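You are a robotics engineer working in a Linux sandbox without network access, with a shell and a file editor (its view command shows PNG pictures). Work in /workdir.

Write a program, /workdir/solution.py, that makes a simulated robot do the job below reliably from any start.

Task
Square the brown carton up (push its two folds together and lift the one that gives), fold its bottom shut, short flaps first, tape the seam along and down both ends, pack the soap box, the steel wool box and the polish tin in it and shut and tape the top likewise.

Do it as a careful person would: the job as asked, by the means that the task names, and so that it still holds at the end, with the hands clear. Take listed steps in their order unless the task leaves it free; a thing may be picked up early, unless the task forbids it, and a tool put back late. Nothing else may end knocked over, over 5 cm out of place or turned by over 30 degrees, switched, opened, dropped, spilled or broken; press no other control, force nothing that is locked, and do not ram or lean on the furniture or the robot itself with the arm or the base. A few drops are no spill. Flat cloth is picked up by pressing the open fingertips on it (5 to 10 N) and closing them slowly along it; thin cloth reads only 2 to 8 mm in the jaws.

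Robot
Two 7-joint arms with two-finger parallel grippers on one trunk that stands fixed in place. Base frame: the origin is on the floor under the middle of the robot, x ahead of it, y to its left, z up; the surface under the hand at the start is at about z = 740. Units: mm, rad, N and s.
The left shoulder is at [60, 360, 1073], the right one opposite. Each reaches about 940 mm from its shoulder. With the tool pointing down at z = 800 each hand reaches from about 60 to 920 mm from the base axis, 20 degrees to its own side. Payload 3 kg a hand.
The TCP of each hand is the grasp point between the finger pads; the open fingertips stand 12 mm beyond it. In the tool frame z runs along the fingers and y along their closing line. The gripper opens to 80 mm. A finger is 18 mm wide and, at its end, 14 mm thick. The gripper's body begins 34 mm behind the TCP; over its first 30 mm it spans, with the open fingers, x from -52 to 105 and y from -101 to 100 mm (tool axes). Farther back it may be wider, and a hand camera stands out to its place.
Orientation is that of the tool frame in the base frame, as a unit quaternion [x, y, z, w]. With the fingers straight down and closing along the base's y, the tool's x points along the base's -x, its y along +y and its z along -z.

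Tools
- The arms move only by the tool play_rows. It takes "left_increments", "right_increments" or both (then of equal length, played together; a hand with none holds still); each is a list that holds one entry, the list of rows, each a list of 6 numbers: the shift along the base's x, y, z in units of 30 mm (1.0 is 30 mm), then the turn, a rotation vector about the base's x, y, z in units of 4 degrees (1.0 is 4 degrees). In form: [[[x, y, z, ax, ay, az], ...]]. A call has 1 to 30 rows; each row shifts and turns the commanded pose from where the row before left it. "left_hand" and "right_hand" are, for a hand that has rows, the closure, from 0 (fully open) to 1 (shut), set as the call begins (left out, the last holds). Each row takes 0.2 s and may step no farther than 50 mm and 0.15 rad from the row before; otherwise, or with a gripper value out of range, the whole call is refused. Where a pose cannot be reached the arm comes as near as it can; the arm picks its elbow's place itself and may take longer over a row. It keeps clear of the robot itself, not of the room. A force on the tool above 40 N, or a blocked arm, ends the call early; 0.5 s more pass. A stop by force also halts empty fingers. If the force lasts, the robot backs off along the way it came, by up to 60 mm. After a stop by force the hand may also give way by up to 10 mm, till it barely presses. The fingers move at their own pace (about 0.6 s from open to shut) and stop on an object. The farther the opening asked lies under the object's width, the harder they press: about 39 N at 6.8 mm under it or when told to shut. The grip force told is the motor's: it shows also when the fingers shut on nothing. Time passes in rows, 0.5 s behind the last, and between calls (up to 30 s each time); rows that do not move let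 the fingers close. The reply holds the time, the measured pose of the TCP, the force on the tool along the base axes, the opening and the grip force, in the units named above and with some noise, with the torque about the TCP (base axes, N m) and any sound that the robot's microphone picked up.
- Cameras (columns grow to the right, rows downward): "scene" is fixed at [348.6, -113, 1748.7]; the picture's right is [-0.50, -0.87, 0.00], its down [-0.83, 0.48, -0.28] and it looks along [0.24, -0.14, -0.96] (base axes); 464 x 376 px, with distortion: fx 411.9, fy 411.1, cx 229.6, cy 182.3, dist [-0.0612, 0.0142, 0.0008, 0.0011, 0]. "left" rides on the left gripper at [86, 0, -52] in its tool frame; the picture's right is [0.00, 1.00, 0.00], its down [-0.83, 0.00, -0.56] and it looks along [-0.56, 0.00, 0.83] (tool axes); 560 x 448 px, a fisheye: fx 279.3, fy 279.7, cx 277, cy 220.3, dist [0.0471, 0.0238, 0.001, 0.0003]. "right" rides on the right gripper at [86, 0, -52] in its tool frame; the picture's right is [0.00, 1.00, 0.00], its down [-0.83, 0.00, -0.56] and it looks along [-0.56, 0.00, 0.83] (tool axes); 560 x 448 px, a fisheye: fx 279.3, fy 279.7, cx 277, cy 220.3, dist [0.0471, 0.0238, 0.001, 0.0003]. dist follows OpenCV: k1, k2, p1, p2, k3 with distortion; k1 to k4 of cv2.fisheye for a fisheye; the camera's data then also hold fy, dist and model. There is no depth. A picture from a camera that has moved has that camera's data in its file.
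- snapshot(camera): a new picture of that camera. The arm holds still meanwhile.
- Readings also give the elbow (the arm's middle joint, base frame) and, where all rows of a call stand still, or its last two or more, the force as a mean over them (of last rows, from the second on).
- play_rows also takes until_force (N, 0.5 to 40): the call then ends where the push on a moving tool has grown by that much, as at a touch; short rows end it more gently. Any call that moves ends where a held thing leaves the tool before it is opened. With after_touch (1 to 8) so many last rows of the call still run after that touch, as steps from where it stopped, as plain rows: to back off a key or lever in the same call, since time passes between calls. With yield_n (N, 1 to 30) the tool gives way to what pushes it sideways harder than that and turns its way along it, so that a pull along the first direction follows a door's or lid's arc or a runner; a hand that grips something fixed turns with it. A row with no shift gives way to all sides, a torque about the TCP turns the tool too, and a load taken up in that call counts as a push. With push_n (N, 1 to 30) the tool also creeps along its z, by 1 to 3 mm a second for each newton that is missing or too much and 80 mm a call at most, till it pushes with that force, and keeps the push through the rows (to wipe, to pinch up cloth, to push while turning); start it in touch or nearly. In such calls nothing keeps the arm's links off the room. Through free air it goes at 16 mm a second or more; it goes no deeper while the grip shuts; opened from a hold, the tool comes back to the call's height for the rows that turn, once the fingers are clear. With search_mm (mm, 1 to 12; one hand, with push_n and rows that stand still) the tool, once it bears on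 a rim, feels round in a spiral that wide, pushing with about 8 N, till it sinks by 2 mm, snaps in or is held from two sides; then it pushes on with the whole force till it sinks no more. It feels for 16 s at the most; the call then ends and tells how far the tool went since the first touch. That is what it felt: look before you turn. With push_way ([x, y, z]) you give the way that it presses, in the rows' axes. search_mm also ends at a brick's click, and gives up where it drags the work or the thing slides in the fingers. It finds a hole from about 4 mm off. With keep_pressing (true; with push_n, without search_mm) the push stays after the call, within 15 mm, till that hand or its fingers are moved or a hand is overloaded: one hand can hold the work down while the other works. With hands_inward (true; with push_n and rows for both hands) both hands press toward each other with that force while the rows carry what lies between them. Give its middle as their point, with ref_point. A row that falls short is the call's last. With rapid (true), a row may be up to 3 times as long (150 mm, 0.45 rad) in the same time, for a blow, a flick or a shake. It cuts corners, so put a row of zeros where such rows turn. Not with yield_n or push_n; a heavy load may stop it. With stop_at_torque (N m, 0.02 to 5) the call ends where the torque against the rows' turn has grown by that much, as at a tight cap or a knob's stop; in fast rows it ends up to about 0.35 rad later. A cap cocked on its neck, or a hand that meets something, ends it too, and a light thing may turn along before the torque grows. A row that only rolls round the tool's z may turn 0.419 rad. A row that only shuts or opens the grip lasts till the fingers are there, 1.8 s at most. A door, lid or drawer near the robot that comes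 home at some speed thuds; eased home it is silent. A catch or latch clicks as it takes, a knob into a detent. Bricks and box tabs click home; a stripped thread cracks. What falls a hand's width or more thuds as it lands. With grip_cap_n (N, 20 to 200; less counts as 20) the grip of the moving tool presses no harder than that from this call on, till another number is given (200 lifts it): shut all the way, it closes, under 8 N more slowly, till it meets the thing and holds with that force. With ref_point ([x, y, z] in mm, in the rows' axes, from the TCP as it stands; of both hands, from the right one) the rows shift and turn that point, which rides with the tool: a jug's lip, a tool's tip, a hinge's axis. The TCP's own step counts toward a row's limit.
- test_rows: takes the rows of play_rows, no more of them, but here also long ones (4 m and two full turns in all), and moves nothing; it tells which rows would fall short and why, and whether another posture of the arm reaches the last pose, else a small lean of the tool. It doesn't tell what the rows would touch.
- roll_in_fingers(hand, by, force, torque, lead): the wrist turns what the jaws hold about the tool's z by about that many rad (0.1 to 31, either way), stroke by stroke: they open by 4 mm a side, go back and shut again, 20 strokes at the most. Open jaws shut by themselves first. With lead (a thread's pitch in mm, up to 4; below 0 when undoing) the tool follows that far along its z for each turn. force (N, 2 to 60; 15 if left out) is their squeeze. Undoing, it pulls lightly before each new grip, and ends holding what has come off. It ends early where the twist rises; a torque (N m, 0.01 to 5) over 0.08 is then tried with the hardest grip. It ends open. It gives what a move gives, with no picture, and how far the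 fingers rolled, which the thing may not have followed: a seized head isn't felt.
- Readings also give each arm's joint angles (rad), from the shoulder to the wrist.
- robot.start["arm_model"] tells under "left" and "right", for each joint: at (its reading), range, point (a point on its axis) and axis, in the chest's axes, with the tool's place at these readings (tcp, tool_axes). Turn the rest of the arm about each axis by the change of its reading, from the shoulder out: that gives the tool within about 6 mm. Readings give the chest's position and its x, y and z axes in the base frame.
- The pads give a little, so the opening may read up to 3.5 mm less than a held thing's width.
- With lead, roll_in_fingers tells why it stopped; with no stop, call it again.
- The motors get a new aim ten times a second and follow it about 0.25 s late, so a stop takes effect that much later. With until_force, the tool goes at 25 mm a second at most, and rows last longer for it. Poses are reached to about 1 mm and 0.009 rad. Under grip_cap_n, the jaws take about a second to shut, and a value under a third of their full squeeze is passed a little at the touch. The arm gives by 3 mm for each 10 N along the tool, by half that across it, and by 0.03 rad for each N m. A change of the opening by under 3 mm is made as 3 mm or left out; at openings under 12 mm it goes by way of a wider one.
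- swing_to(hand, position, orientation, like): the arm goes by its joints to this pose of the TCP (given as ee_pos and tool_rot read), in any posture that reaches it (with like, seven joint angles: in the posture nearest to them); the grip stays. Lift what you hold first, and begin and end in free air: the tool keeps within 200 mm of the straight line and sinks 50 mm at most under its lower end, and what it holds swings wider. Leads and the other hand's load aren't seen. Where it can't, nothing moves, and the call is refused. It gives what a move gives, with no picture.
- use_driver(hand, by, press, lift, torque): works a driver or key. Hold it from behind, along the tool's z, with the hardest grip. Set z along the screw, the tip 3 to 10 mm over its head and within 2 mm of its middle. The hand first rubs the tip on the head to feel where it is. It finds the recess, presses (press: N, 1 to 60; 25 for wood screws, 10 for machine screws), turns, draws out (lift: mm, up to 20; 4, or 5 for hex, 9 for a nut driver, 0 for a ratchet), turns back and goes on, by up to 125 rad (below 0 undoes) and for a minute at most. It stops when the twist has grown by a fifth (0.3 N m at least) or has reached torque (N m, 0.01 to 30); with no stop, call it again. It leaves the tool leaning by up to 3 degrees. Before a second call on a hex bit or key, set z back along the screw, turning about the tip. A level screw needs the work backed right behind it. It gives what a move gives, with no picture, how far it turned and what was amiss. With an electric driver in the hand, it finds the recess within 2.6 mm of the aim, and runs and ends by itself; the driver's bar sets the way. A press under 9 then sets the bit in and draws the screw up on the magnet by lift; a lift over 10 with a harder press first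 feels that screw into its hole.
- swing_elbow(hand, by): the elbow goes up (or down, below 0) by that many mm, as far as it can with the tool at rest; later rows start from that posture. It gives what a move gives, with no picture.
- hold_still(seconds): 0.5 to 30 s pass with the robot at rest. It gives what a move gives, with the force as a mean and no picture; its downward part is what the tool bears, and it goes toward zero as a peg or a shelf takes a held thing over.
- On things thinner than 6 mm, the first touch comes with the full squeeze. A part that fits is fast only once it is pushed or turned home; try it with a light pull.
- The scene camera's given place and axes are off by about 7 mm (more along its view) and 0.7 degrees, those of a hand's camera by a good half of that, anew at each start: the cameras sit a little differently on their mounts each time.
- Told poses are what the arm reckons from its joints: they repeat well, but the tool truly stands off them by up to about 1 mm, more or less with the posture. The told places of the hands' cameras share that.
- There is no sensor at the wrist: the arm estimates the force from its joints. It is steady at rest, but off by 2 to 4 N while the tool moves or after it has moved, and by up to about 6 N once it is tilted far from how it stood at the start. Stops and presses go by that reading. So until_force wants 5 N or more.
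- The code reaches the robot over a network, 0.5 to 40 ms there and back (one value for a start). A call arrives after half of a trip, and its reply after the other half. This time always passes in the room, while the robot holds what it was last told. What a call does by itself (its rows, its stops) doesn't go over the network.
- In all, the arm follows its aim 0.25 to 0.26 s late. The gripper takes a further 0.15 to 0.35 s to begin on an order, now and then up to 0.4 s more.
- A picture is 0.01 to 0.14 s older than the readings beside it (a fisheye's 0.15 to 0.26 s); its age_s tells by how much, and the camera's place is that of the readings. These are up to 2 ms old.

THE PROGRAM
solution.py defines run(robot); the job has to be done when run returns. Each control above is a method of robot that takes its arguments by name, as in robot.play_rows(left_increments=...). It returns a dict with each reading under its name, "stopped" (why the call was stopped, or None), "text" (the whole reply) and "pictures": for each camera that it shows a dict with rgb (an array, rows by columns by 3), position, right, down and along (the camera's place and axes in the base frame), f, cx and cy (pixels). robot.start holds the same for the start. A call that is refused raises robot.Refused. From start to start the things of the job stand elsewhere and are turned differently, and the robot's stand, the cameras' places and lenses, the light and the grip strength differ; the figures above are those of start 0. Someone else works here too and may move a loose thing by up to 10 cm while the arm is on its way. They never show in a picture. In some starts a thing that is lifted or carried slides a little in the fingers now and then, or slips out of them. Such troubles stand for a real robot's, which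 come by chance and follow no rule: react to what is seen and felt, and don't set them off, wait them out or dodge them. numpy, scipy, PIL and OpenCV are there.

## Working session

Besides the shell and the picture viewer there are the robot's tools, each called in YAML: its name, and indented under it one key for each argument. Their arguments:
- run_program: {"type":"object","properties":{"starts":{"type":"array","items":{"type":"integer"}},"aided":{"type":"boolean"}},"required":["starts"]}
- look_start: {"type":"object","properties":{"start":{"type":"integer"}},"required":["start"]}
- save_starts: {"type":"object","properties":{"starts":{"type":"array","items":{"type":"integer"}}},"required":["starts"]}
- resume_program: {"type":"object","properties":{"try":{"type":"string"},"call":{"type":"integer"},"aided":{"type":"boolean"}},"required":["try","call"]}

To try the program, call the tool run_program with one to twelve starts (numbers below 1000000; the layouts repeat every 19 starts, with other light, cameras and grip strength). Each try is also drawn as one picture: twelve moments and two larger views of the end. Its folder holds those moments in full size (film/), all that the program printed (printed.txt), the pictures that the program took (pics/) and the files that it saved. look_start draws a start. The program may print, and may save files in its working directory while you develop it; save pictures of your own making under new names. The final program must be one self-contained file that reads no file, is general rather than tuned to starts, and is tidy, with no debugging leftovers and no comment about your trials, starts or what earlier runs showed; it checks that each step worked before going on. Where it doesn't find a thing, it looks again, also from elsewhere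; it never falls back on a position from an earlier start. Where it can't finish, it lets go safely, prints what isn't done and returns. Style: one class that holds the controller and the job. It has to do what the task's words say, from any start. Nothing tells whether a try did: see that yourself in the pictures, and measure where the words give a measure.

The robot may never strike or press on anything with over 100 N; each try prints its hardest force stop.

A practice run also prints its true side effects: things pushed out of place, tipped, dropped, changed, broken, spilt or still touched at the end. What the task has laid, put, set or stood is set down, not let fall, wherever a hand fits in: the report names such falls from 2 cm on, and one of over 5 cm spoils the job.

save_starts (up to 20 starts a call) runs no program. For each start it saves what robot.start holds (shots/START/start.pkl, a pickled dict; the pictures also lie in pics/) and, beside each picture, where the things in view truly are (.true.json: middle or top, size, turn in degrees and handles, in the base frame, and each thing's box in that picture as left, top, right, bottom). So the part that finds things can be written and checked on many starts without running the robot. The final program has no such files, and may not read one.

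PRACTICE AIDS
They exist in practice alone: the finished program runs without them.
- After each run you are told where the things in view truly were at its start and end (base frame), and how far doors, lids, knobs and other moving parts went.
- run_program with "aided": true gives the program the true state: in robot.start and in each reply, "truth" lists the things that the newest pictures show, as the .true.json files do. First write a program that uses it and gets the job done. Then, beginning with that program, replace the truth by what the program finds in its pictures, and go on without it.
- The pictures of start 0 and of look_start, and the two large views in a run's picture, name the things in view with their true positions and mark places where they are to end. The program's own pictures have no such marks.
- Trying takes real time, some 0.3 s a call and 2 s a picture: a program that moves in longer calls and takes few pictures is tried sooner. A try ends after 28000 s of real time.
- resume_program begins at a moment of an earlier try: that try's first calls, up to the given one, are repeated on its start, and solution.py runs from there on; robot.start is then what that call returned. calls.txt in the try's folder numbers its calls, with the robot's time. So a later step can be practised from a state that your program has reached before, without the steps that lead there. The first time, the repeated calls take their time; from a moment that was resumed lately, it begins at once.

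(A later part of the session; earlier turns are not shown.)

run_program:
  starts: [37,62,106,101]
  aided: true

```text
start 37: the program ran to its end; ended at 547 s after 296 calls; force stops 0; side effects: none; picture: runs/078_start37/film.png
truly, at the start (base frame, mm): brown carton middle [421.0, -222.0, 742.0], turned -76.0 degrees; soap box middle [525.0, 120.0, 757.0], turned -98.0 degrees; brown carton inside top [378.0, -232.0, 818.0], turned -76.0 degrees; steel wool box middle [493.0, -12.0, 760.0], turned -25.0 degrees; polish tin middle [338.0, 95.0, 756.0], turned 177.0 degrees; brown carton back wall middle [457.0, -367.0, 751.0], turned to 178.0 degrees (shut 90.0, open 0.0); brown carton back bottom flap middle [370.0, -388.0, 751.0], turned to 0.0 degrees (shut 90.0, open 0.0); brown carton back top flap middle [543.0, -346.0, 751.0], turned to 0.0 degrees (shut 90.0, open 0.0); brown carton left wall middle [413.0, -187.0, 748.0], turned to 2.0 degrees (shut 90.0, open 0.0); brown carton front bottom flap middle [335.0, -243.0, 742.0], turned to 0.0 degrees (shut 90.0, open 0.0); brown carton front top flap middle [507.0, -201.0, 742.0], turned to 0.0 degrees (shut 90.0, open 0.0); brown carton left bottom flap middle [330.0, -208.0, 748.0], turned to 0.0 degrees (shut 90.0, open 0.0); brown carton left top flap middle [495.0, -167.0, 748.0], turned to 0.0 degrees (shut 90.0, open 0.0); red tape gun middle [524.0, -536.0, 769.0], turned 10.0 degrees
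truly, at the end (base frame, mm): brown carton middle [437.0, 159.0, 866.0], turned -154.0 degrees; soap box middle [681.0, 366.0, 757.0], turned 0.0 degrees; brown carton inside top [470.0, 90.0, 911.0], turned -154.0 degrees; steel wool box middle [561.0, 354.0, 760.0], turned 0.0 degrees; polish tin middle [437.0, 353.0, 756.0], turned -143.0 degrees; brown carton front bottom flap middle [453.0, 125.0, 917.0], turned to 90.3 degrees (shut 90.0, open 0.0); brown carton left bottom flap middle [535.0, 122.0, 913.0], turned to 90.0 degrees (shut 90.0, open 0.0); brown carton back bottom flap middle [485.0, 54.0, 917.0], turned to 90.1 degrees (shut 90.0, open 0.0); red tape gun middle [432.0, -314.0, 769.0], turned 0.0 degrees; brown carton right bottom flap middle [403.0, 57.0, 913.0], turned to 90.0 degrees (shut 90.0, open 0.0); brown carton left wall middle [570.0, 138.0, 866.0], turned to 89.2 degrees (shut 90.0, open 0.0); brown carton right wall middle [369.0, 41.0, 866.0], turned to 89.2 degrees (shut 90.0, open 0.0); brown carton back wall middle [502.0, 20.0, 866.0], turned to 90.8 degrees (shut 90.0, open 0.0); brown carton front top flap middle [437.0, 159.0, 778.0], turned to 1.1 degrees (shut 90.0, open 0.0); brown carton left top flap middle [570.0, 138.0, 782.0], turned to 0.2 degrees (shut 90.0, open 0.0); brown carton right top flap middle [368.0, 41.0, 782.0], turned to -0.0 degrees (shut 90.0, open 0.0)
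truly, parts that move: brown carton back wall turns from 90 (shut) to 0 (open) degrees: 178 at the start, 45 to 178 on the way, 90.8 at the end; brown carton back bottom flap turns from 90 (shut) to 0 (open) degrees: 0 at the start, 0 to 90.3 on the way, 90.1 at the end; brown carton back top flap turns from 90 (shut) to 0 (open) degrees: 0 at the start, -0.1 to 1.6 on the way, 0.1 at the end; brown carton left wall turns from 90 (shut) to 0 (open) degrees: 2 at the start, 2 to 135 on the way, 89.2 at the end; brown carton front bottom flap turns from 90 (shut) to 0 (open) degrees: 0 at the start, -1.9 to 90.3 on the way, 90.3 at the end; brown carton front top flap turns from 90 (shut) to 0 (open) degrees: 0 at the start, 0 to 1.1 on the way, 1.1 at the end; brown carton left bottom flap turns from 90 (shut) to 0 (open) degrees: 0 at the start, 0 to 141.8 on the way, 90 at the end; brown carton left top flap turns from 90 (shut) to 0 (open) degrees: 0 at the start, 0 to 0.2 on the way, 0.2 at the end

start 62: the program ran to its end; ended at 554 s after 311 calls; force stops 0; side effects: none; picture: runs/078_start62/film.png
truly, at the start (base frame, mm): brown carton middle [458.0, -188.0, 742.0], turned -66.0 degrees; soap box middle [558.0, 33.0, 757.0], turned -25.0 degrees; brown carton inside top [417.0, -206.0, 818.0], turned -66.0 degrees; steel wool box middle [405.0, 148.0, 760.0], turned 173.0 degrees; polish tin middle [668.0, 81.0, 756.0], turned -11.0 degrees; brown carton back wall middle [518.0, -325.0, 751.0], turned to 178.0 degrees (shut 90.0, open 0.0); brown carton back bottom flap middle [437.0, -361.0, 751.0], turned to 0.0 degrees (shut 90.0, open 0.0); red tape gun middle [574.0, -536.0, 769.0], turned 10.0 degrees; brown carton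 back top flap middle [600.0, -289.0, 751.0], turned to 0.0 degrees (shut 90.0, open 0.0); orange cloth middle [763.0, 230.0, 766.0], its own corners [[837.0, 193.0, 743.0], [753.0, 278.0, 743.0], [665.0, 285.0, 743.0], [762.0, 106.0, 743.0]], 28% lying open; brown carton front bottom flap middle [376.0, -224.0, 742.0], turned to 0.0 degrees (shut 90.0, open 0.0); brown carton left wall middle [444.0, -156.0, 748.0], turned to 2.0 degrees (shut 90.0, open 0.0); brown carton left bottom flap middle [366.0, -190.0, 748.0], turned to 0.0 degrees (shut 90.0, open 0.0); carton leaflet middle [781.0, -222.0, 873.0], turned -89.0 degrees; brown carton front top flap middle [539.0, -152.0, 742.0], turned to 0.0 degrees (shut 90.0, open 0.0); brown carton left top flap middle [521.0, -122.0, 748.0], turned to 0.0 degrees (shut 90.0, open 0.0)
truly, at the end (base frame, mm): brown carton middle [480.0, 106.0, 866.0], turned -163.0 degrees; soap box middle [571.0, 354.0, 757.0], turned -1.0 degrees; brown carton inside top [502.0, 32.0, 911.0], turned -163.0 degrees; polish tin middle [692.0, 367.0, 756.0], turned 29.0 degrees; brown carton front bottom flap middle [491.0, 69.0, 917.0], turned to 90.3 degrees (shut 90.0, open 0.0); brown carton right bottom flap middle [430.0, 11.0, 913.0], turned to 90.0 degrees (shut 90.0, open 0.0); brown carton back wall middle [522.0, -42.0, 866.0], turned to 90.7 degrees (shut 90.0, open 0.0); brown carton back bottom flap middle [511.0, -5.0, 917.0], turned to 90.2 degrees (shut 90.0, open 0.0); brown carton left bottom flap middle [571.0, 53.0, 913.0], turned to 90.0 degrees (shut 90.0, open 0.0); brown carton right wall middle [394.0, 0.0, 866.0], turned to 89.3 degrees (shut 90.0, open 0.0); red tape gun middle [492.0, -316.0, 769.0],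 turned 0.0 degrees; brown carton back top flap middle [522.0, -43.0, 778.0], turned to -1.2 degrees (shut 90.0, open 0.0); brown carton left wall middle [608.0, 64.0, 866.0], turned to 89.3 degrees (shut 90.0, open 0.0); brown carton right top flap middle [394.0, 0.0, 782.0], turned to 0.0 degrees (shut 90.0, open 0.0); brown carton front top flap middle [480.0, 105.0, 778.0], turned to 1.7 degrees (shut 90.0, open 0.0); carton leaflet middle [811.0, -222.0, 873.0], turned -96.0 degrees
truly, parts that move: brown carton back wall turns from 90 (shut) to 0 (open) degrees: 178 at the start, 45 to 178 on the way, 90.7 at the end; brown carton back bottom flap turns from 90 (shut) to 0 (open) degrees: 0 at the start, 0 to 90.3 on the way, 90.2 at the end; brown carton back top flap turns from 90 (shut) to 0 (open) degrees: 0 at the start, -1.2 to 1.8 on the way, -1.2 at the end; brown carton front bottom flap turns from 90 (shut) to 0 (open) degrees: 0 at the start, -2 to 90.3 on the way, 90.3 at the end; brown carton left wall turns from 90 (shut) to 0 (open) degrees: 2 at the start, 2 to 135 on the way, 89.3 at the end; brown carton left bottom flap turns from 90 (shut) to 0 (open) degrees: 0 at the start, 0 to 143.1 on the way, 90 at the end; brown carton front top flap turns from 90 (shut) to 0 (open) degrees: 0 at the start, -0.2 to 1.7 on the way, 1.7 at the end; brown carton left top flap turns from 90 (shut) to 0 (open) degrees: 0 at the start, 0 to 0 on the way, -0 at the end

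start 106: the program ran to its end; ended at 486 s after 285 calls; force stops 3, the hardest at 44 N; side effects: none; picture: runs/078_start106/film.png
truly, at the start (base frame, mm): brown carton middle [660.0, -5.0, 742.0], turned -90.0 degrees; soap box middle [705.0, 173.0, 757.0], turned 142.0 degrees; brown carton inside top [615.0, -5.0, 818.0], turned -90.0 degrees; steel wool box middle [642.0, 293.0, 760.0], turned 139.0 degrees; polish tin middle [545.0, 182.0, 756.0], turned 101.0 degrees; brown carton back wall middle [660.0, -155.0, 751.0], turned to 178.0 degrees (shut 90.0, open 0.0); brown carton back top flap middle [749.0, -155.0, 751.0], turned to 0.0 degrees (shut 90.0, open 0.0); brown carton back bottom flap middle [571.0, -155.0, 751.0], turned to 0.0 degrees (shut 90.0, open 0.0); brown carton front top flap middle [749.0, -5.0, 742.0], turned to 0.0 degrees (shut 90.0, open 0.0); brown carton left wall middle [660.0, 30.0, 748.0], turned to 2.0 degrees (shut 90.0, open 0.0); brown carton front bottom flap middle [571.0, -5.0, 742.0], turned to 0.0 degrees (shut 90.0, open 0.0); brown carton left bottom flap middle [575.0, 30.0, 748.0], turned to 0.0 degrees (shut 90.0, open 0.0); brown carton left top flap middle [745.0, 30.0, 748.0], turned to 0.0 degrees (shut 90.0, open 0.0); red tape gun middle [724.0, -386.0, 769.0], turned 10.0 degrees; carton leaflet middle [989.0, -80.0, 873.0], turned -90.0 degrees
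truly, at the end (base frame, mm): brown carton middle [574.0, 265.0, 866.0], turned 172.0 degrees; soap box middle [677.0, 422.0, 757.0], turned -179.0 degrees; brown carton inside top [563.0, 189.0, 911.0], turned 172.0 degrees; steel wool box middle [559.0, 542.0, 760.0], turned -180.0 degrees; polish tin middle [553.0, 422.0, 756.0], turned 139.0 degrees; brown carton back bottom flap middle [556.0, 151.0, 917.0], turned to 90.2 degrees (shut 90.0, open 0.0); brown carton back wall middle [550.0, 113.0, 866.0], turned to 90.9 degrees (shut 90.0, open 0.0); brown carton right bottom flap middle [489.0, 199.0, 913.0], turned to 90.0 degrees (shut 90.0, open 0.0); brown carton left bottom flap middle [635.0, 180.0, 913.0], turned to 90.0 degrees (shut 90.0, open 0.0); brown carton front bottom flap middle [569.0, 227.0, 917.0], turned to 90.3 degrees (shut 90.0, open 0.0); brown carton right wall middle [451.0, 205.0, 866.0], turned to 89.1 degrees (shut 90.0, open 0.0); red tape gun middle [551.0, -42.0, 789.0], turned -80.0 degrees; brown carton left wall middle [673.0, 174.0, 866.0], turned to 89.1 degrees (shut 90.0, open 0.0); brown carton back top flap middle [550.0, 113.0, 778.0], turned to -0.8 degrees (shut 90.0, open 0.0); brown carton right top flap middle [451.0, 205.0, 782.0], turned to -0.0 degrees (shut 90.0, open 0.0)
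truly, parts that move: brown carton back wall turns from 90 (shut) to 0 (open) degrees: 178 at the start, 45 to 178 on the way, 90.9 at the end; brown carton back top flap turns from 90 (shut) to 0 (open) degrees: 0 at the start, -0.8 to 2.3 on the way, -0.8 at the end; brown carton back bottom flap turns from 90 (shut) to 0 (open) degrees: 0 at the start, 0 to 90.3 on the way, 90.2 at the end; brown carton front top flap turns from 90 (shut) to 0 (open) degrees: 0 at the start, -0.2 to 1.3 on the way, 1.3 at the end; brown carton left wall turns from 90 (shut) to 0 (open) degrees: 2 at the start, 2 to 135 on the way, 89.1 at the end; brown carton front bottom flap turns from 90 (shut) to 0 (open) degrees: 0 at the start, -2 to 90.3 on the way, 90.3 at the end; brown carton left bottom flap turns from 90 (shut) to 0 (open) degrees: 0 at the start, 0 to 142.5 on the way, 90 at the end; brown carton left top flap turns from 90 (shut) to 0 (open) degrees: 0 at the start, 0 to 0 on the way, 0 at the end

start 101: the program ran to its end; ended at 1577 s after 869 calls; force stops 0; side effects: stock box back top is still touched; stock box front top is still touched; picture: runs/078_start101/film.png
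truly, at the start (base frame, mm): brown carton middle [541.0, -51.0, 742.0], turned -111.0 degrees; soap box middle [746.0, 198.0, 757.0], turned -65.0 degrees; brown carton inside top [500.0, -36.0, 818.0], turned -111.0 degrees; steel wool box middle [542.0, 336.0, 760.0], turned 19.0 degrees; polish tin middle [578.0, 176.0, 756.0], turned 75.0 degrees; brown carton back top flap middle [571.0, -223.0, 751.0], turned to 0.0 degrees (shut 90.0, open 0.0); brown carton back wall middle [488.0, -192.0, 751.0], turned to 178.0 degrees (shut 90.0, open 0.0); brown carton front top flap middle [624.0, -83.0, 742.0], turned to 0.0 degrees (shut 90.0, open 0.0); brown carton back bottom flap middle [405.0, -160.0, 751.0], turned to 0.0 degrees (shut 90.0, open 0.0); brown carton left top flap middle [633.0, -49.0, 748.0], turned to 0.0 degrees (shut 90.0, open 0.0); brown carton left wall middle [554.0, -19.0, 748.0], turned to 2.0 degrees (shut 90.0, open 0.0); red tape gun middle [624.0, -386.0, 769.0], turned 10.0 degrees; brown carton front bottom flap middle [458.0, -20.0, 742.0], turned to 0.0 degrees (shut 90.0, open 0.0); brown carton left bottom flap middle [474.0, 11.0, 748.0], turned to 0.0 degrees (shut 90.0, open 0.0)
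truly, at the end (base frame, mm): brown carton middle [478.0, 84.0, 792.0], turned 16.0 degrees; soap box middle [420.0, -3.0, 764.0], turned -67.0 degrees; brown carton inside top [498.0, 10.0, 748.0], turned 16.0 degrees; steel wool box middle [575.0, 42.0, 767.0], turned -75.0 degrees; polish tin middle [494.0, 30.0, 759.0], turned 91.0 degrees; brown carton left top flap middle [428.0, -9.0, 840.0], turned to 89.3 degrees (shut 90.0, open 0.0); brown carton front top flap middle [488.0, 47.0, 847.0], turned to 83.5 degrees (shut 90.0, open 0.0); brown carton back top flap middle [510.0, -27.0, 847.0], turned to 83.6 degrees (shut 90.0, open 0.0); brown carton left wall middle [391.0, -20.0, 792.0], turned to 89.3 degrees (shut 90.0, open 0.0); brown carton back wall middle [521.0, -64.0, 792.0], turned to 90.7 degrees (shut 90.0, open 0.0); brown carton right top flap middle [570.0, 30.0, 840.0], turned to 89.3 degrees (shut 90.0, open 0.0); brown carton left bottom flap middle [428.0, -9.0, 745.0], turned to 89.7 degrees (shut 90.0, open 0.0); brown carton front bottom flap middle [488.0, 47.0, 742.0], turned to 90.0 degrees (shut 90.0, open 0.0); brown carton back bottom flap middle [510.0, -27.0, 742.0], turned to 90.0 degrees (shut 90.0, open 0.0); brown carton right bottom flap middle [570.0, 30.0, 745.0], turned to 89.7 degrees (shut 90.0, open 0.0); brown carton right wall middle [607.0, 40.0, 792.0], turned to 89.3 degrees (shut 90.0, open 0.0)
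truly, parts that move: brown carton back top flap turns from 90 (shut) to 0 (open) degrees: 0 at the start, -72.3 to 90.3 on the way, 83.6 at the end; brown carton back wall turns from 90 (shut) to 0 (open) degrees: 178 at the start, 45 to 178 on the way, 90.7 at the end; brown carton front top flap turns from 90 (shut) to 0 (open) degrees: 0 at the start, -73.2 to 90.3 on the way, 83.5 at the end; brown carton back bottom flap turns from 90 (shut) to 0 (open) degrees: 0 at the start, 0 to 90.3 on the way, 90 at the end; brown carton left top flap turns from 90 (shut) to 0 (open) degrees: 0 at the start, -5.1 to 131.8 on the way, 89.3 at the end; brown carton left wall turns from 90 (shut) to 0 (open) degrees: 2 at the start, 2 to 135 on the way, 89.3 at the end; brown carton front bottom flap turns from 90 (shut) to 0 (open) degrees: 0 at the start, -2 to 90.3 on the way, 90 at the end; brown carton left bottom flap turns from 90 (shut) to 0 (open) degrees: 0 at the start, 0 to 141.4 on the way, 89.7 at the end
```

```bash
cd /workdir; ./chk 078 135 26 | sed 's/\.0//g; s/  */ /g'
```

```text
# runs/078_start101
TROUBLE the steel wool box is not in the fingers
 note: left hand out of reach, approached as far as the arm can: row 1
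 note: right hand out of reach, approached as far as the arm can: row 1
TROUBLE stopped in row 6 (left hand): the held thing left the tool; the commanded pose is now the measured one
 note: left hand out of reach, approached as far as the arm can: row 1
 note: right hand out of reach, approached as far as the arm can: row 1
 fallen polish tin [509.9 287.7 740. ] 750000087106015 [509, 289, 756] 0
 gun DROP bottom up row 3 [ 554. -152. 1100.]
TROUBLE dropped, width 0
 note: right hand out of reach, approached as far as the arm can: row 1
 note: the right forearm leant on something, up to 22 N
 note: stopped in row 13 (right hand): the arm was blocked (forearm on something outside); the commanded pose is now the measured one
 note: the right forearm leant on something, up to 8 N
 gun [828.7 10.5 741.3] [-60. -75. 29.] true [718, -121, 767] [[781, -49, 761]] -121 176
 gun [ 716. -394.8 734.4] [-94. 16. 32.] true [548, -362, 767] [[640, -384, 761]] 177 176
 gun [ 715.9 -393.8 735.6] [-95. 14. 30.] true [548, -362, 767] [[640, -384, 761]] 177 176
 note: the right forearm leant on something, up to 5 N
 gun [ 394.6 -327.3 769.5] [100. -3. -0.] true [547, -316, 769] [[453, -332, 769]] -1 0
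 gun DROP bottom up row 10 [ 549. -221. 999.]
TROUBLE dropped, width 0
 note: right hand out of reach, approached as far as the arm can: row 1
 gun [359.9 -39.4 760. ] [100. 4. 5.] true [524, -54, 767] [[431, -37, 761]] 0 176
 gun [ 414.4 -283.6 752.7] [99. -8. 9.] true [582, -315, 767] [[490, -291, 761]] -4 176
 gun [ 414. -284.7 750.4] [99. -7. 10.] true [582, -315, 767] [[490, -291, 761]] -4 176
 gun [ 394.9 -327.1 771. ] [100. -2. -1.] true [547, -315, 769] [[454, -331, 769]] -1 0
 gun RECOVERED
# runs/078_start106
TROUBLE the polish tin is not in the fingers
 note: left hand out of reach, approached as far as the arm can: row 1
 note: right hand out of reach, approached as far as the arm can: row 1
 gun DROP bottom up row 6 [ 639. -183. 1056.]
TROUBLE dropped, width 0
 note: right hand out of reach, approached as far as the arm can: row 1
 gun [528.5 91.7 805.3] [ 5. -100. -5.] true [551, -42, 789] [[535, 50, 772]] -80 90
TROUBLE stopped in row 13 (right hand): the force on the tool passed its limit at 40 N (the readings are from after the stop); the comm
 note: right hand out of reach, approached as far as the arm can: row 1
 note: the right forearm leant on something, up to 100 N
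 note: stopped in row 15 (right hand): the arm was blocked (forearm on something outside); the commanded pose is now the measured one
 note: the right forearm leant on something, up to 16 N
TROUBLE the tape roll is nowhere to be seen
 note: left hand out of reach, approached as far as the arm can: row 1
 note: right hand out of reach, approached as far as the arm can: row 1
 gun [524.2 99.6 792.3] [ 9. -100. 2.] true [551, -42, 789] [[535, 50, 772]] -80 90
 note: right hand out of reach, approached as far as the arm can: row 11 (row 11: the arm would meet the other arm; short by 27 mm 
TROUBLE a pose was out of reach
 note: left hand out of reach, approached as far as the arm can: row 1
 note: right hand out of reach, approached as far as the arm can: row 1
 note: the right forearm leant on something, up to 6 N
FAILED a pose was out of reach
# runs/078_start37
 gun DROP bottom up row 1 [ 552. -134. 1128.]
TROUBLE dropped, width 0
 note: right hand out of reach, approached as far as the arm can: row 1
 gun [701.8 88.2 755.8] [-83. -53. 17.] true [574, -9, 769] [[647, 51, 769]] -151 0
 gun [ 547. -239.4 764.1] [-84. -55. 3.] true [425, -332, 769] [[497, -271, 769]] -150 0
 note: right hand out of reach, approached as far as the arm can: row 3 (row 3: joint 5, 6 at its end (1 is at the shoulder); short b
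TROUBLE a pose was out of reach
 note: right hand out of reach, approached as far as the arm can: row 1 (row 1: joint 5, 6 at its end (1 is at the shoulder); short b
 note: right hand out of reach, approached as far as the arm can: row 1
 note: right hand out of reach, approached as far as the arm can: row 1 (row 1: joint 5, 6 at its end (1 is at the shoulder); short b
TROUBLE a pose was out of reach
 note: right hand out of reach, approached as far as the arm can: row 1 (row 1: joint 5, 6 at its end (1 is at the shoulder); short b
 note: right hand out of reach, approached as far as the arm can: row 1
 note: right hand out of reach, approached as far as the arm can: row 1 (row 1: joint 5, 6 at its end (1 is at the shoulder); short b
TROUBLE a pose was out of reach
 note: right hand out of reach, approached as far as the arm can: row 1 (row 1: joint 5, 6 at its end (1 is at the shoulder); short b
 note: right hand out of reach, approached as far as the arm can: row 1
 note: right hand out of reach, approached as far as the arm can: row 1 (row 1: joint 5, 6 at its end (1 is at the shoulder); short b
TROUBLE a pose was out of reach
 note: right hand out of reach, approached as far as the arm can: row 1 (row 1: joint 5, 6 at its end (1 is at the shoulder); short b
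 note: left hand out of reach, approached as far as the arm can: row 1
 note: right hand out of reach, approached as far as the arm can: row 1
 note: right hand out of reach, approached as far as the arm can: row 1 (row 1: joint 5, 6 at its end (1 is at the shoulder); short b
TROUBLE a pose was out of reach
 note: right hand out of reach, approached as far as the arm can: row 1 (row 1: joint 5, 6 at its end (1 is at the shoulder); short b
 note: left hand out of reach, approached as far as the arm can: row 1
# runs/078_start62
 gun DROP bottom up row 4 [ 541. -161. 1085.]
TROUBLE dropped, width 0
 note: right hand out of reach, approached as far as the arm can: row 1
 gun [727.9 -8.2 744.2] [-47. -84. 27.] true [642, -152, 767] [[692, -71, 761]] -111 176
 gun [ 674.5 -323.8 741.3] [-94. -20. 29.] true [512, -351, 767] [[606, -338, 761]] -162 176
 gun [ 674.4 -325. 739.2] [-94. -18. 30.] true [512, -351, 767] [[606, -338, 761]] -162 176
 note: right hand out of reach, approached as far as the arm can: row 3 (row 3: joint 5, 6 at its end (1 is at the shoulder); short b
TROUBLE a pose was out of reach
 note: right hand out of reach, approached as far as the arm can: row 1 (row 1: joint 5, 6 at its end (1 is at the shoulder); short b
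 note: right hand out of reach, approached as far as the arm can: row 1
 note: right hand out of reach, approached as far as the arm can: row 1 (row 1: joint 5, 6 at its end (1 is at the shoulder); short b
TROUBLE a pose was out of reach
 note: right hand out of reach, approached as far as the arm can: row 1 (row 1: joint 5, 6 at its end (1 is at the shoulder); short b
 note: right hand out of reach, approached as far as the arm can: row 1
 note: right hand out of reach, approached as far as the arm can: row 1 (row 1: joint 5, 6 at its end (1 is at the shoulder); short b
TROUBLE a pose was out of reach
 note: right hand out of reach, approached as far as the arm can: row 1 (row 1: joint 5, 6 at its end (1 is at the shoulder); short b
 note: right hand out of reach, approached as far as the arm can: row 1
 note: right hand out of reach, approached as far as the arm can: row 1 (row 1: joint 5, 6 at its end (1 is at the shoulder); short b
TROUBLE a pose was out of reach
 note: right hand out of reach, approached as far as the arm can: row 1 (row 1: joint 5, 6 at its end (1 is at the shoulder); short b
 note: left hand out of reach, approached as far as the arm can: row 1
 note: right hand out of reach, approached as far as the arm can: row 1
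 note: right hand out of reach, approached as far as the arm can: row 1 (row 1: joint 5, 6 at its end (1 is at the shoulder); short b
 note: right hand out of reach, approached as far as the arm can: row 4 (row 4: joint 5, 6 at its end (1 is at the shoulder); short b
TROUBLE a pose was out of reach
```

```bash
cd /workdir; sed -i 's/| cut -c1/| grep -v "can: row 1$" | cut -c1/' chk; ./chk 078_start101 150 80 | sed 's/\.0//g; s/  */ /g' | tail -n +21; cat jl.py; grep -n -B3 -A1 "leant" runs/078_start106/log.txt | cut -c1-110 | head -24;  grep -n -B2 "leant" runs/078_start101/log.txt | cut -c1-110 | head -24
```

```text
 gun RECOVERED
TROUBLE stopped in row 4 (left hand): the held thing left the tool; the commanded pose is now the measured one
 fallen polish tin [453. 424.9 740. ] 15 [451, 424, 756] 0
TROUBLE stopped in row 8 (left hand): the held thing left the tool; the commanded pose is now the measured one
 fallen polish tin [456.1 189.3 740. ] 15 [455, 189, 756] 0
TROUBLE stopped in row 3 (left hand): the held thing left the tool; the commanded pose is now the measured one
 fallen polish tin [452.8 408.4 740. ] 15 [451, 408, 756] 0
TROUBLE stopped in row 14 (right hand): the held thing left the tool; the commanded pose is now the measured one
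 gun [659.3 105.8 756.8] [ 9. -97. 21.] true [567, -265, 881] [[493, -303, 927]] 15 30
 gun [ 602.9 -176.9 735.3] [ -5. -95. 32.] true [582, -339, 769] [[596, -245, 770]] -88 179
 gun [ 603.2 -175.9 735.7] [ -6. -95. 31.] true [583, -338, 767] [[597, -244, 761]] -88 176
 note: right hand out of reach, approached as far as the arm can: row 28 (row 28: the arm would meet the robot's body; short by 6 mm and 017 rad
TROUBLE a pose was out of reach
 note: the right forearm leant on something, up to 58 N
 note: stopped in row 5 (right hand): the arm was blocked (forearm on something outside); the commanded pose is now the measured one
 gun [604.8 -55. 741.6] [ 64. -73. 25.] true [681, -313, 952] [[660, -330, 1043]] 0 77
FAILED Traceback (most recent call last):
"""jl.py RUN from to : right joints"""
import pickle,numpy as np,sys
np.set_printoptions(precision=2,suppress=True,linewidth=200)
f=lambda v:str([int(round(x)) for x in v]).replace(' ','')
for n,tag,name,k,o in pickle.load(open('/workdir/runs/%s/rec.pkl'%sys.argv[1],'rb')):
    if int(sys.argv[2])<=n<=int(sys.argv[3]) and 'right_elbow' in o:
        g=[t for t in o.get('truth') or [] if t['name']=='red tape gun']
        print(n,name[:7],f(o['right_ee_pos']),'F',f(o['right_force']),'E',f(o['right_elbow']),np.array(o['right_joint angles']),g and f(g[0]['centre']) or '',(o['stopped'] or '')[11:17])
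222-seal @216 L F[0,0,1] w80 R F[0,1,-1] w80 j7:-0.02 | [574,265,866] y172 t90 B90,90,90,90 T0,?,0,0 W89
223-   note: stopped in row 2 (left hand): the force on the tool passed its limit at 44 N (the readings are fr
224-seal @217 L F[1,0,0] w80 R F[-3,1,1] w80 | [574,265,866] y172 t90 B90,90,90,90 T0,1,0,0 W89
225:   note: the right forearm leant on something, up to 100 N
226-   note: hardest press of base, trunk or arm so far: 94 N
227-   note: stopped in row 15 (right hand): the arm was blocked (forearm on something outside); the commanded
228-seal @218 L F[0,0,-1] w80 R F[-3,0,0] w80 | [574,265,866] y172 t90 B90,90,90,90 T0,1,?,0 W89
229:   note: the right forearm leant on something, up to 16 N
230-   note: hardest press of base, trunk or arm so far: 94 N
--
326-cycle @284 L F[-2,4,18] w80 R F[-1,-6,-20] w80 j7:-0.01 | [574,265,866] y172 t90 B90,90,90,90 T0,?,0,0 W89
327-   note: hardest press of base, trunk or arm so far: 94 N
328-cycle @285 L F[1,-2,0] w80 R F[-2,0,-1] w80 j7:0.07 | [574,265,866] y172 t90 B90,90,90,90 T0,?,0,0 W89
329:   note: the right forearm leant on something, up to 6 N
330-   note: hardest press of base, trunk or arm so far: 94 N
225-seal @215 L F[2,1,0] w80 R F[1,-1,1] w20 | [493,85,866] y-165 t90 B90,90,90,90 T0,0,?,0 W89
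226-seal @216 L F[0,1,0] w80 R F[1,-1,0] w80 | [493,85,866] y-165 t90 B90,90,90,90 T0,0,?,0 W89
227:   note: the right forearm leant on something, up to 22 N
228-   note: stopped in row 13 (right hand): the arm was blocked (forearm on something outside); the commanded
229-seal @217 L F[2,3,0] w80 R F[0,0,0] w80 | [493,85,866] y-165 t90 B90,90,90,90 T0,0,?,0 W89
230:   note: the right forearm leant on something, up to 8 N
--
282-seal @280 L F[0,3,0] w80 R F[3,0,-5] w22 | [493,85,866] y-165 t90 B90,90,90,90 T0,0,?,0 W89
283-seal @281 L F[1,1,2] w80 R F[2,0,1] w22 | [493,85,866] y-165 t90 B90,90,90,90 T0,0,?,0 W89
284:   note: the right forearm leant on something, up to 5 N
--
810-seal @830 L F[1,0,7] w80 R F[3,0,-3] w22 j4:0.08 | [479,85,792] y15 t90 B90,90,89,89 T86,86,89,89 W89
811-seal @831 L F[0,4,7] w80 R F[3,0,-5] w22 j4:0.15 | [478,83,792] y15 t90 B90,90,89,89 T85,85,89,89 W89
812:   note: the right forearm leant on something, up to 58 N
```

```bash
cd /workdir && cat mock.py m2.py; sed -n 1,60p kin.py
```

```text
"""offline kinematic mock: joint margins and capsule clearances per step"""
import numpy as np, kin, pickle, sys, inspect
from scipy.spatial.transform import Rotation as Rot
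np.set_printoptions(precision=2,suppress=True,linewidth=200)
def seg(a,b,r,n): return [np.r_[a+(b-a)*t,r] for t in np.linspace(0,1,n)]
HAND=np.array([[0,y,-z,20 if abs(y)>50 else 27] for y in (-81,-54,-27,0,27,54,81) for z in (57,85)]+[[96,0,-71,18],[55,0,-88,6],[-38,0,-60,14],[-38,0,-72,14],[48,48,-136,22]],float)
GUN=np.array([[u,0,0,16] for u in range(-10,110,20)]+[[-76+27*np.cos(t),24.5+27*np.sin(t),0,32] for t in np.arange(6)*1.047],float)
def spheres(arm,q,gun=False):
    p,R,P,A=arm.fk(q); S=[]
    if arm.h=='left': A=-A
    S+=seg(P[0],P[2],65,5)+seg(P[3]-A[3]*55,P[3]+A[3]*55,62,3)
    S+=seg(P[4]-A[4]*330,P[4]-A[4]*210,60,3)+seg(P[4]-A[4]*200-A[5]*-80,P[4]-A[5]*-80,32,5)+seg(P[4]-A[5]*10,P[4]+A[5]*70,52,3)
    S+=seg(p-R[:,2]*150,p-R[:,2]*260,48,4)
    H=np.vstack([HAND,GUN]) if gun else HAND
    return np.vstack([S,np.c_[p+H[:,:3]@R.T,H[:,3]]])
NAMES=['upper']*5+['elbow']*3+['fore']*8+['wrist']*3+['l7']*4+['bar']*14+['cam']*2+['block']*2+['bulge']+['handle']*6+['roll']*6
class Mock:
    class Refused(Exception): pass
    def __init__(s,i):
        s.start=pickle.load(open(f'/workdir/shots/{i}/start.pkl','rb')); s.arm={h:kin.Arm(h) for h in ('left','right')}
        s.q={h:np.array(s.start[h+'_joint angles']) for h in s.arm}
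        s.cmd={h:(np.array(s.start[h+'_ee_pos']),Rot.from_quat(s.start[h+'_tool_rot']).as_matrix()) for h in s.arm}
        s.w={h:80 for h in s.arm}; s.t=0; s.rec={}; s.tag='start'; s.calls=0; s.trace=[]; s.obst={}
    def reply(s,text=''):
        o={'stopped':None,'text':text,'t':s.t}
        for h in s.arm:
            o.update({h+'_ee_pos':s.cmd[h][0],h+'_tool_rot':Rot.from_matrix(s.cmd[h][1]).as_quat(),h+'_force':[0,0,0],h+'_moment':[0,0,0],h+'_width':s.w[h],h+'_joint angles':s.q[h].copy()})
        return o
    def low(s,k,v,info):
        r=s.rec.setdefault(s.tag,{'t':s.t})
        if k not in r or v<r[k][0]: r[k]=(v,info)
    def check(s):
        S={h:spheres(s.arm[h],s.q[h],h=='right' and s.w[h]==0) for h in s.arm}; L,R=S['left'],S['right']
        D=np.linalg.norm(L[:,None,:3]-R[None,:,:3],axis=2)-L[:,None,3]-R[None,:,3]; i,j=np.unravel_index(D.argmin(),D.shape)
        s.low('arms',D.min(),NAMES[i]+'/'+NAMES[j]); y=R[:,1]-R[:,3]; s.low('ymin',y.min(),NAMES[y.argmin()])
        for h in s.arm:
            m=s.arm[h].margin(s.q[h]); s.low(h[0]+'m',m.min(),'j%d'%(m.argmin()+1)); z=S[h][:,2]-S[h][:,3]-740; s.low('z',z.min(),h[0]+NAMES[z.argmin()])
        if s.obst:
            for h in s.arm:
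                for nm,(c,R,half) in s.obst.items():
                    if nm=='gun' and h=='right' and 'seal' in s.tag: continue
                    d=np.linalg.norm(np.maximum(np.abs((S[h][:,:3]-c)@R)-half,0),axis=1)-S[h][:,3]; s.low('obs',d.min(),nm+'/'+h[0]+NAMES[d.argmin()])
        s.trace.append((s.tag,s.q['left'].copy(),s.q['right'].copy(),S))
    def play_rows(s,**k):
        n=max(len(k.get(h+'_increments',[[]])[0]) for h in s.arm); s.calls+=1
        for i in range(n):
            moved=False
            for h in s.arm:
                if h+'_increments' not in k: continue
                r=np.array(k[h+'_increments'][0][i]); assert np.linalg.norm(r[:3])*30<=50 and np.radians(np.linalg.norm(r[3:])*4)<=0.15,(s.tag,r)
                if h+'_hand' in k: s.w[h]=80*(1-k[h+'_hand'])
                if np.abs(r).max()<1e-6: continue
                moved=True; s.cmd[h]=(s.cmd[h][0]+30*r[:3],Rot.from_rotvec(r[3:]*4,degrees=True).as_matrix()@s.cmd[h][1])
                q0=s.q[h]; s.q[h],e=s.arm[h].ik(q0,*s.cmd[h]); s.low(h[0]+'err',-e,''); s.low('dq',-np.abs(q0-s.q[h]).max(),h[0])
            if moved: s.check()
        s.t+=n*0.2+0.5
        return s.reply()
    def swing_elbow(s,hand,by):
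        A=s.arm[hand]; q=s.q[hand]; s.calls+=1; s.t+=2
        for _ in range(60):
            p,R,P,Ax=A.fk(q); J=np.vstack([np.cross(Ax,p-P).T/1000,0.3*Ax.T]); n=np.linalg.svd(J)[2][-1]
            best=max((A.ik(q+d*0.06*n,*s.cmd[hand]) for d in (1,-1)),key=lambda c:A.fk(c[0])[2][3][2]-1000*(c[1]>0.5 or A.margin(c[0]).min()<min(0.03,A.margin(q).min())))
            if A.fk(best[0])[2][3][2]<=P[3][2]+0.05 or best[1]>0.5: break
            q=s.q[hand]=best[0]
        d=np.random.choice([-1,1])
        for _ in range(np.random.randint(s.wobble+1)):
            p,R,P,Ax=A.fk(q); J=np.vstack([np.cross(Ax,p-P).T/1000,0.3*Ax.T]); n=np.linalg.svd(J)[2][-1]; n*=np.sign(n[0])
            q=s.q[hand]=A.ik(q+d*0.1*n,*s.cmd[hand])[0]
        s.check(); return s.reply()
    def swing_to(s,hand,position,orientation,like):
        A=s.arm[hand]; s.cmd[hand]=(np.array(position),Rot.from_quat(orientation).as_matrix()); q=np.array(like); s.calls+=1; s.t+=1.5
        for _ in range(4): q=A.ik(q+0.7*(np.array(like)-q),*s.cmd[hand])[0]
        s.q[hand]=q; s.check(); return s.reply()
    wobble=0
    def report(s,only=False):
        for t,r in s.rec.items():
            r.setdefault('dq',(0,''))
            bad=min(r.get('lerr',[0])[0],r.get('rerr',[0])[0])<-1 or r['arms'][0]<18 or min(r['lm'][0],r['rm'][0])<0.12 or r['z'][0]<-4 or r['dq'][0]<-0.7 or r['obs'][0]<8
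            if only and not bad: continue
            print('%s %-16s t%4.0f L %.2f %s R %.2f %s err %.0f/%.0f arms %4.0f %-11s ymin %4.0f %-5s z %3.0f %-6s dq %.2f%s obs %3.0f %s'%('!' if bad else ' ',t,r['t'],*r['lm'],*r['rm'],-r.get('lerr',[0])[0],-r.get('rerr',[0])[0],*r['arms'],*r['ymin'],*r['z'],-r['dq'][0],r['dq'][1],*r['obs']))
import m1,sys
from multiprocessing import Pool
import io,contextlib
def f(a):
    b=io.StringIO()
    with contextlib.redirect_stdout(b): m1.go(a[0],a[1:],only=True)
    return b.getvalue()
if __name__=='__main__':
    with Pool(2) as p:
        for o in p.map(f,eval(sys.argv[1])): print(o,end='')
import numpy as np, pickle
from scipy.spatial.transform import Rotation as Rot
_s=pickle.load(open('/workdir/shots/0/start.pkl','rb')); AM=_s['arm_model']; CH=np.array([0,0,1073.])
def rodr(a,t):
    K=np.array([[0,-a[2],a[1]],[a[2],0,-a[0]],[-a[1],a[0],0]]); return np.eye(3)+np.sin(t)*K+(1-np.cos(t))*K@K
class Arm:
    def __init__(s,h):
        m=AM[h]; s.h=h; s.at=np.array(m['at']); s.lim=np.array(m['range']); s.pt=np.array(m['point'])+CH
        s.ax=np.array(m['axis']); s.ax/=np.linalg.norm(s.ax,axis=1)[:,None]; s.tcp=np.array(m['tcp'])+CH; s.R=Rot.from_matrix(np.array(m['tool_axes']).T).as_matrix()
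    def fk(s,q):
        R=np.eye(3); t=np.zeros(3); P=[];A=[]
        for i in range(7):
            P.append(R@s.pt[i]+t); A.append(R@s.ax[i])
            M=rodr(s.ax[i],q[i]-s.at[i]); t=t+R@(s.pt[i]-M@s.pt[i]); R=R@M
        return R@s.tcp+t,R@s.R,np.array(P),np.array(A)
    def ik(s,q,p,R,it=8,bias=0.0):
        q=q.copy()
        for _ in range(it):
            p0,R0,P,A=s.fk(q)
            e=np.r_[(p-p0)/1000,0.3*Rot.from_matrix(R@R0.T).as_rotvec()]
            if np.abs(e).max()<2e-4 and _>0: break
            J=np.vstack([np.cross(A,p0-P).T/1000,0.3*A.T])
            u=(2*q-s.lim.sum(1))/(s.lim[:,1]-s.lim[:,0])
            Jp=J.T@np.linalg.inv(J@J.T+1e-5*np.eye(6))
            dq=Jp@e+(np.eye(7)-Jp@J)@(-bias*u**5)
            q=np.clip(q+dq*min(1,0.4/(np.abs(dq).max()+1e-9)),s.lim[:,0],s.lim[:,1])
        p0,R0,P,A=s.fk(q)
        return q,np.linalg.norm(p-p0)+300*Rot.from_matrix(R@R0.T).magnitude()
    def margin(s,q): return np.minimum(q-s.lim[:,0],s.lim[:,1]-q)
```

```bash
cd /workdir && echo 101; python3 jl.py 078_start101 209 222; echo ...; python3 jl.py 078_start101 274 283; echo ...; python3 jl.py 078_start101 823 834; tail -12 runs/078_start101/log.txt | cut -c1-160; echo 106; python3 jl.py 078_start106 203 221;  echo 37; python3 jl.py 078_start37 215 228
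```

```text
101
209 play_ro [553,-183,1060] F [4,-2,-1] E [250,-312,1334] [ 0.46  0.41 -0.52  1.77  0.98  1.98  0.29] [718,-121,767] 
211 play_ro [553,-183,1060] F [4,-2,-1] E [250,-312,1334] [ 0.46  0.41 -0.52  1.77  0.98  1.98  0.29] [718,-121,767] 
212 play_ro [553,-183,1060] F [4,-2,-1] E [250,-312,1334] [ 0.46  0.41 -0.52  1.77  0.98  1.98  0.29] [718,-121,767] 
213 play_ro [559,-189,1089] F [1,-2,-1] E [247,-317,1337] [ 0.44  0.39 -0.52  1.73  0.97  2.02  0.33] [718,-121,767] 
214 swing_e [559,-189,1089] F [0,-1,1] E [247,-317,1337] [ 0.44  0.39 -0.52  1.72  0.98  2.02  0.33] [718,-121,767] 
215 play_ro [559,-189,1089] F [1,-1,1] E [247,-317,1337] [ 0.44  0.39 -0.52  1.72  0.98  2.02  0.33] [718,-121,767] 
216 play_ro [430,-298,1114] F [1,-1,0] E [-21,-446,1377] [ 0.57 -0.6  -0.36  2.5  -0.2   1.23 -0.35]  row 13
217 play_ro [662,-341,1110] F [0,0,0] E [185,-338,1374] [ 0.47  0.15 -0.47  1.79  0.08  1.22 -0.02] [718,-121,767] 
218 swing_t [662,-340,1110] F [1,-1,-1] E [186,-355,1374] [ 0.05  0.14 -0.02  1.79  0.    1.21  0.03] [718,-121,767] 
220 play_ro [662,-30,1110] F [0,0,1] E [247,-272,1326] [ 0.38  0.43  0.16  1.38 -0.07  1.34  0.54]  
221 swing_t [662,-30,1111] F [3,0,-1] E [239,-258,1327] [ 0.54  0.43 -0.05  1.38  0.02  1.33  0.49]  
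...
276 play_ro [697,-390,831] F [0,0,-1] E [306,-366,1287] [-0.01  0.6  -0.04  1.87  0.03  0.68  0.08] [548,-362,767] 
277 play_ro [698,-391,768] F [1,0,0] E [333,-367,1253] [-0.02  0.73 -0.03  1.83  0.03  0.58  0.08] [548,-362,767] 
278 play_ro [698,-391,768] F [1,-1,0] E [333,-368,1253] [-0.02  0.73 -0.03  1.83  0.03  0.58  0.08] [548,-362,767] 
279 play_ro [698,-391,768] F [1,-1,0] E [333,-368,1253] [-0.02  0.73 -0.03  1.83  0.03  0.58  0.08] [548,-362,767] 
280 play_ro [636,-330,1092] F [3,0,-5] E [103,-355,1397] [-0.1  -0.13  0.11  2.49 -0.28 -0.01  0.3 ] [682,-314,945] 
281 play_ro [445,-331,932] F [2,0,1] E [64,-437,1390] [ 0.68 -0.31 -0.87  2.8  -1.99  0.12  1.72] [572,-316,848] 
282 play_ro [391,-331,773] F [0,0,-3] E [213,-359,1362] [ 0.01  0.23  0.01  2.88 -0.3   0.02  0.32] [546,-316,770] 
283 play_ro [391,-330,773] F [0,0,-3] E [213,-358,1362] [ 0.01  0.23  0.01  2.88 -0.3   0.02  0.32] [547,-316,770] 
...
823 play_ro [637,-330,1091] F [1,-1,-3] E [103,-350,1397] [-0.2  -0.12  0.23  2.49 -0.17 -0.01  0.21] [681,-313,952] 
824 play_ro [460,-330,951] F [2,-1,0] E [69,-301,1394] [-0.69 -0.3   0.66  3.04 -0.48 -0.38  0.52]  
826 play_ro [460,-330,950] F [2,-1,0] E [69,-301,1394] [-0.69 -0.3   0.67  3.04 -0.47 -0.38  0.52]  
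827 play_ro [460,-330,950] F [4,-1,-1] E [69,-302,1394] [-0.69 -0.3   0.66  3.04 -0.48 -0.38  0.52]  
828 play_ro [455,-330,982] F [3,0,-6] E [18,-331,1396] [-0.3  -0.4   0.18  3.02 -0.78 -0.19  0.71]  
829 swing_e [455,-330,982] F [3,0,-5] E [18,-331,1396] [-0.3  -0.4   0.18  3.02 -0.78 -0.2   0.71]  
830 play_ro [454,-330,1069] F [3,0,-3] E [-80,-420,1362] [ 0.25 -0.72 -0.29  2.96 -0.67  0.27  0.56]  
831 play_ro [453,-330,1115] F [3,0,-5] E [-104,-437,1344] [ 0.31 -0.83 -0.28  2.89 -0.56  0.46  0.48]  row 5 
832 play_ro [453,-330,1115] F [3,0,-4] E [-104,-438,1344] [ 0.31 -0.83 -0.28  2.89 -0.56  0.46  0.48]  
833 play_ro [649,-340,1110] F [2,0,0] E [173,-340,1379] [ 0.57  0.12 -0.56  1.84  0.06  1.2  -0.01]  
834 swing_t [648,-340,1110] F [1,0,-2] E [172,-355,1380] [ 0.07  0.1  -0.04  1.85  0.01  1.2   0.03]  
    handle = self.lift_gun()
  File "solution.py", line 1059, in lift_gun
    self.recover_gun()
    ~~~~~~~~~~~~~~~~^^
  File "solution.py", line 1030, in recover_gun
    tail, way = self.sight_gun(pictures)
                ~~~~~~~~~~~~~~^^^^^^^^^^
  File "solution.py", line 1422, in sight_gun
    if LOOKED[0] > 8: raise RuntimeError('not recovered')
                      ^^^^^^^^^^^^^^^^^^^^^^^^^^^^^^^^^^^
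RuntimeError: not recovered

106
203 play_ro [542,-170,1110] F [-3,-1,0] E [165,-325,1380] [0.31 0.09 0.03 1.81 0.11 1.57 0.32]  
204 swing_t [542,-170,1110] F [-3,-2,0] E [165,-324,1380] [0.31 0.09 0.03 1.81 0.11 1.57 0.32]  
206 play_ro [542,-340,1110] F [-4,-1,-1] E [141,-357,1389] [ 0.15 -0.01 -0.11  1.93  0.01  1.57  0.04]  
207 swing_t [542,-340,1110] F [-4,-1,-1] E [141,-357,1389] [ 0.15 -0.   -0.11  1.93  0.01  1.57  0.04]  
210 play_ro [515,63,963] F [-2,-1,1] E [153,-190,1336] [ 1.33  0.41 -0.64  1.9   0.34  0.94  2.07] [551,-42,789] row 13
212 play_ro [515,63,963] F [-2,-1,-1] E [153,-191,1336] [ 1.33  0.41 -0.64  1.9   0.34  0.94  2.07] [551,-42,789] 
213 play_ro [515,63,963] F [-3,-1,0] E [153,-191,1336] [ 1.33  0.41 -0.64  1.9   0.34  0.94  2.07] [551,-42,789] 
214 play_ro [515,59,985] F [0,-6,-27] E [145,-185,1336] [ 1.41  0.43 -0.74  1.84  0.29  1.06  2.11] [551,-42,789] 
215 swing_e [515,59,985] F [0,-6,-27] E [145,-185,1335] [ 1.41  0.43 -0.74  1.84  0.29  1.06  2.11] [551,-42,789] 
216 play_ro [515,57,994] F [0,1,-1] E [139,-180,1334] [ 1.46  0.45 -0.81  1.81  0.3   1.11  2.1 ] [551,-42,789] row 2 
217 play_ro [507,-212,1078] F [-3,1,1] E [108,-454,1382] [ 1.36 -0.41 -0.95  2.29 -0.41  1.14  0.46]  row 15
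218 play_ro [506,-130,1109] F [-3,0,0] E [132,-421,1386] [ 1.59 -0.34 -1.02  2.15 -0.31  1.19  0.02] [551,-42,789] 
219 swing_t [506,-130,1110] F [-2,-1,-1] E [132,-422,1386] [ 1.59 -0.34 -1.02  2.15 -0.31  1.19  0.02] [551,-42,789] 
220 swing_t [507,-130,1110] F [-4,-1,0] E [87,-346,1398] [ 0.46 -0.16  0.01  2.15 -0.    1.15 -0.22] [551,-42,789] 
37
215 play_ro [461,-340,1110] F [0,0,0] E [64,-370,1399] [ 0.18 -0.25 -0.13  2.19 -0.01  1.55  0.07] [425,-332,769] 
216 swing_t [462,-340,1110] F [0,0,1] E [63,-363,1400] [ 0.09 -0.25 -0.04  2.19  0.01  1.54  0.05] [425,-332,769] 
219 play_ro [530,-251,832] F [-1,0,2] E [219,-325,1356] [ 0.2   0.27  0.02  2.46 -0.02  0.42 -0.34] [425,-332,769] 
220 play_ro [530,-250,767] F [0,0,2] E [268,-319,1322] [ 0.18  0.45  0.04  2.42 -0.06  0.27 -0.3 ] [425,-332,769] 
221 play_ro [530,-250,767] F [0,0,1] E [268,-319,1322] [ 0.18  0.45  0.04  2.42 -0.06  0.27 -0.3 ] [425,-332,769] 
222 play_ro [530,-250,767] F [0,0,1] E [268,-319,1322] [ 0.18  0.45  0.04  2.42 -0.06  0.27 -0.3 ] [425,-332,769] 
223 play_ro [475,-330,1099] F [-1,2,-3] E [-15,-402,1388] [ 0.33 -0.51 -0.19  2.53 -0.28  0.99 -1.62] [515,-351,967] 
224 play_ro [537,-330,1091] F [-1,-1,-3] E [9,-404,1393] [ 0.27 -0.43 -0.36  2.72 -0.99  0.08 -2.3 ] [568,-314,950] 
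225 play_ro [346,-330,931] F [1,1,0] E [-25,-364,1388] [-0.09 -0.52 -0.15  3.04 -2.22 -0.07 -1.15] [463,-320,846] 
226 play_ro [292,-330,774] F [0,0,4] E [201,-404,1364] [-0.36  0.21  0.1   2.93 -1.73  0.02 -1.68] [434,-314,770] 
227 play_ro [292,-330,774] F [0,0,4] E [201,-404,1364] [-0.36  0.21  0.1   2.93 -1.73  0.02 -1.68] [434,-314,770] 
228 play_ro [291,-330,773] F [1,1,1] E [202,-404,1364] [-0.36  0.22  0.1   2.92 -1.76  0.02 -1.64] [432,-314,769] 
```

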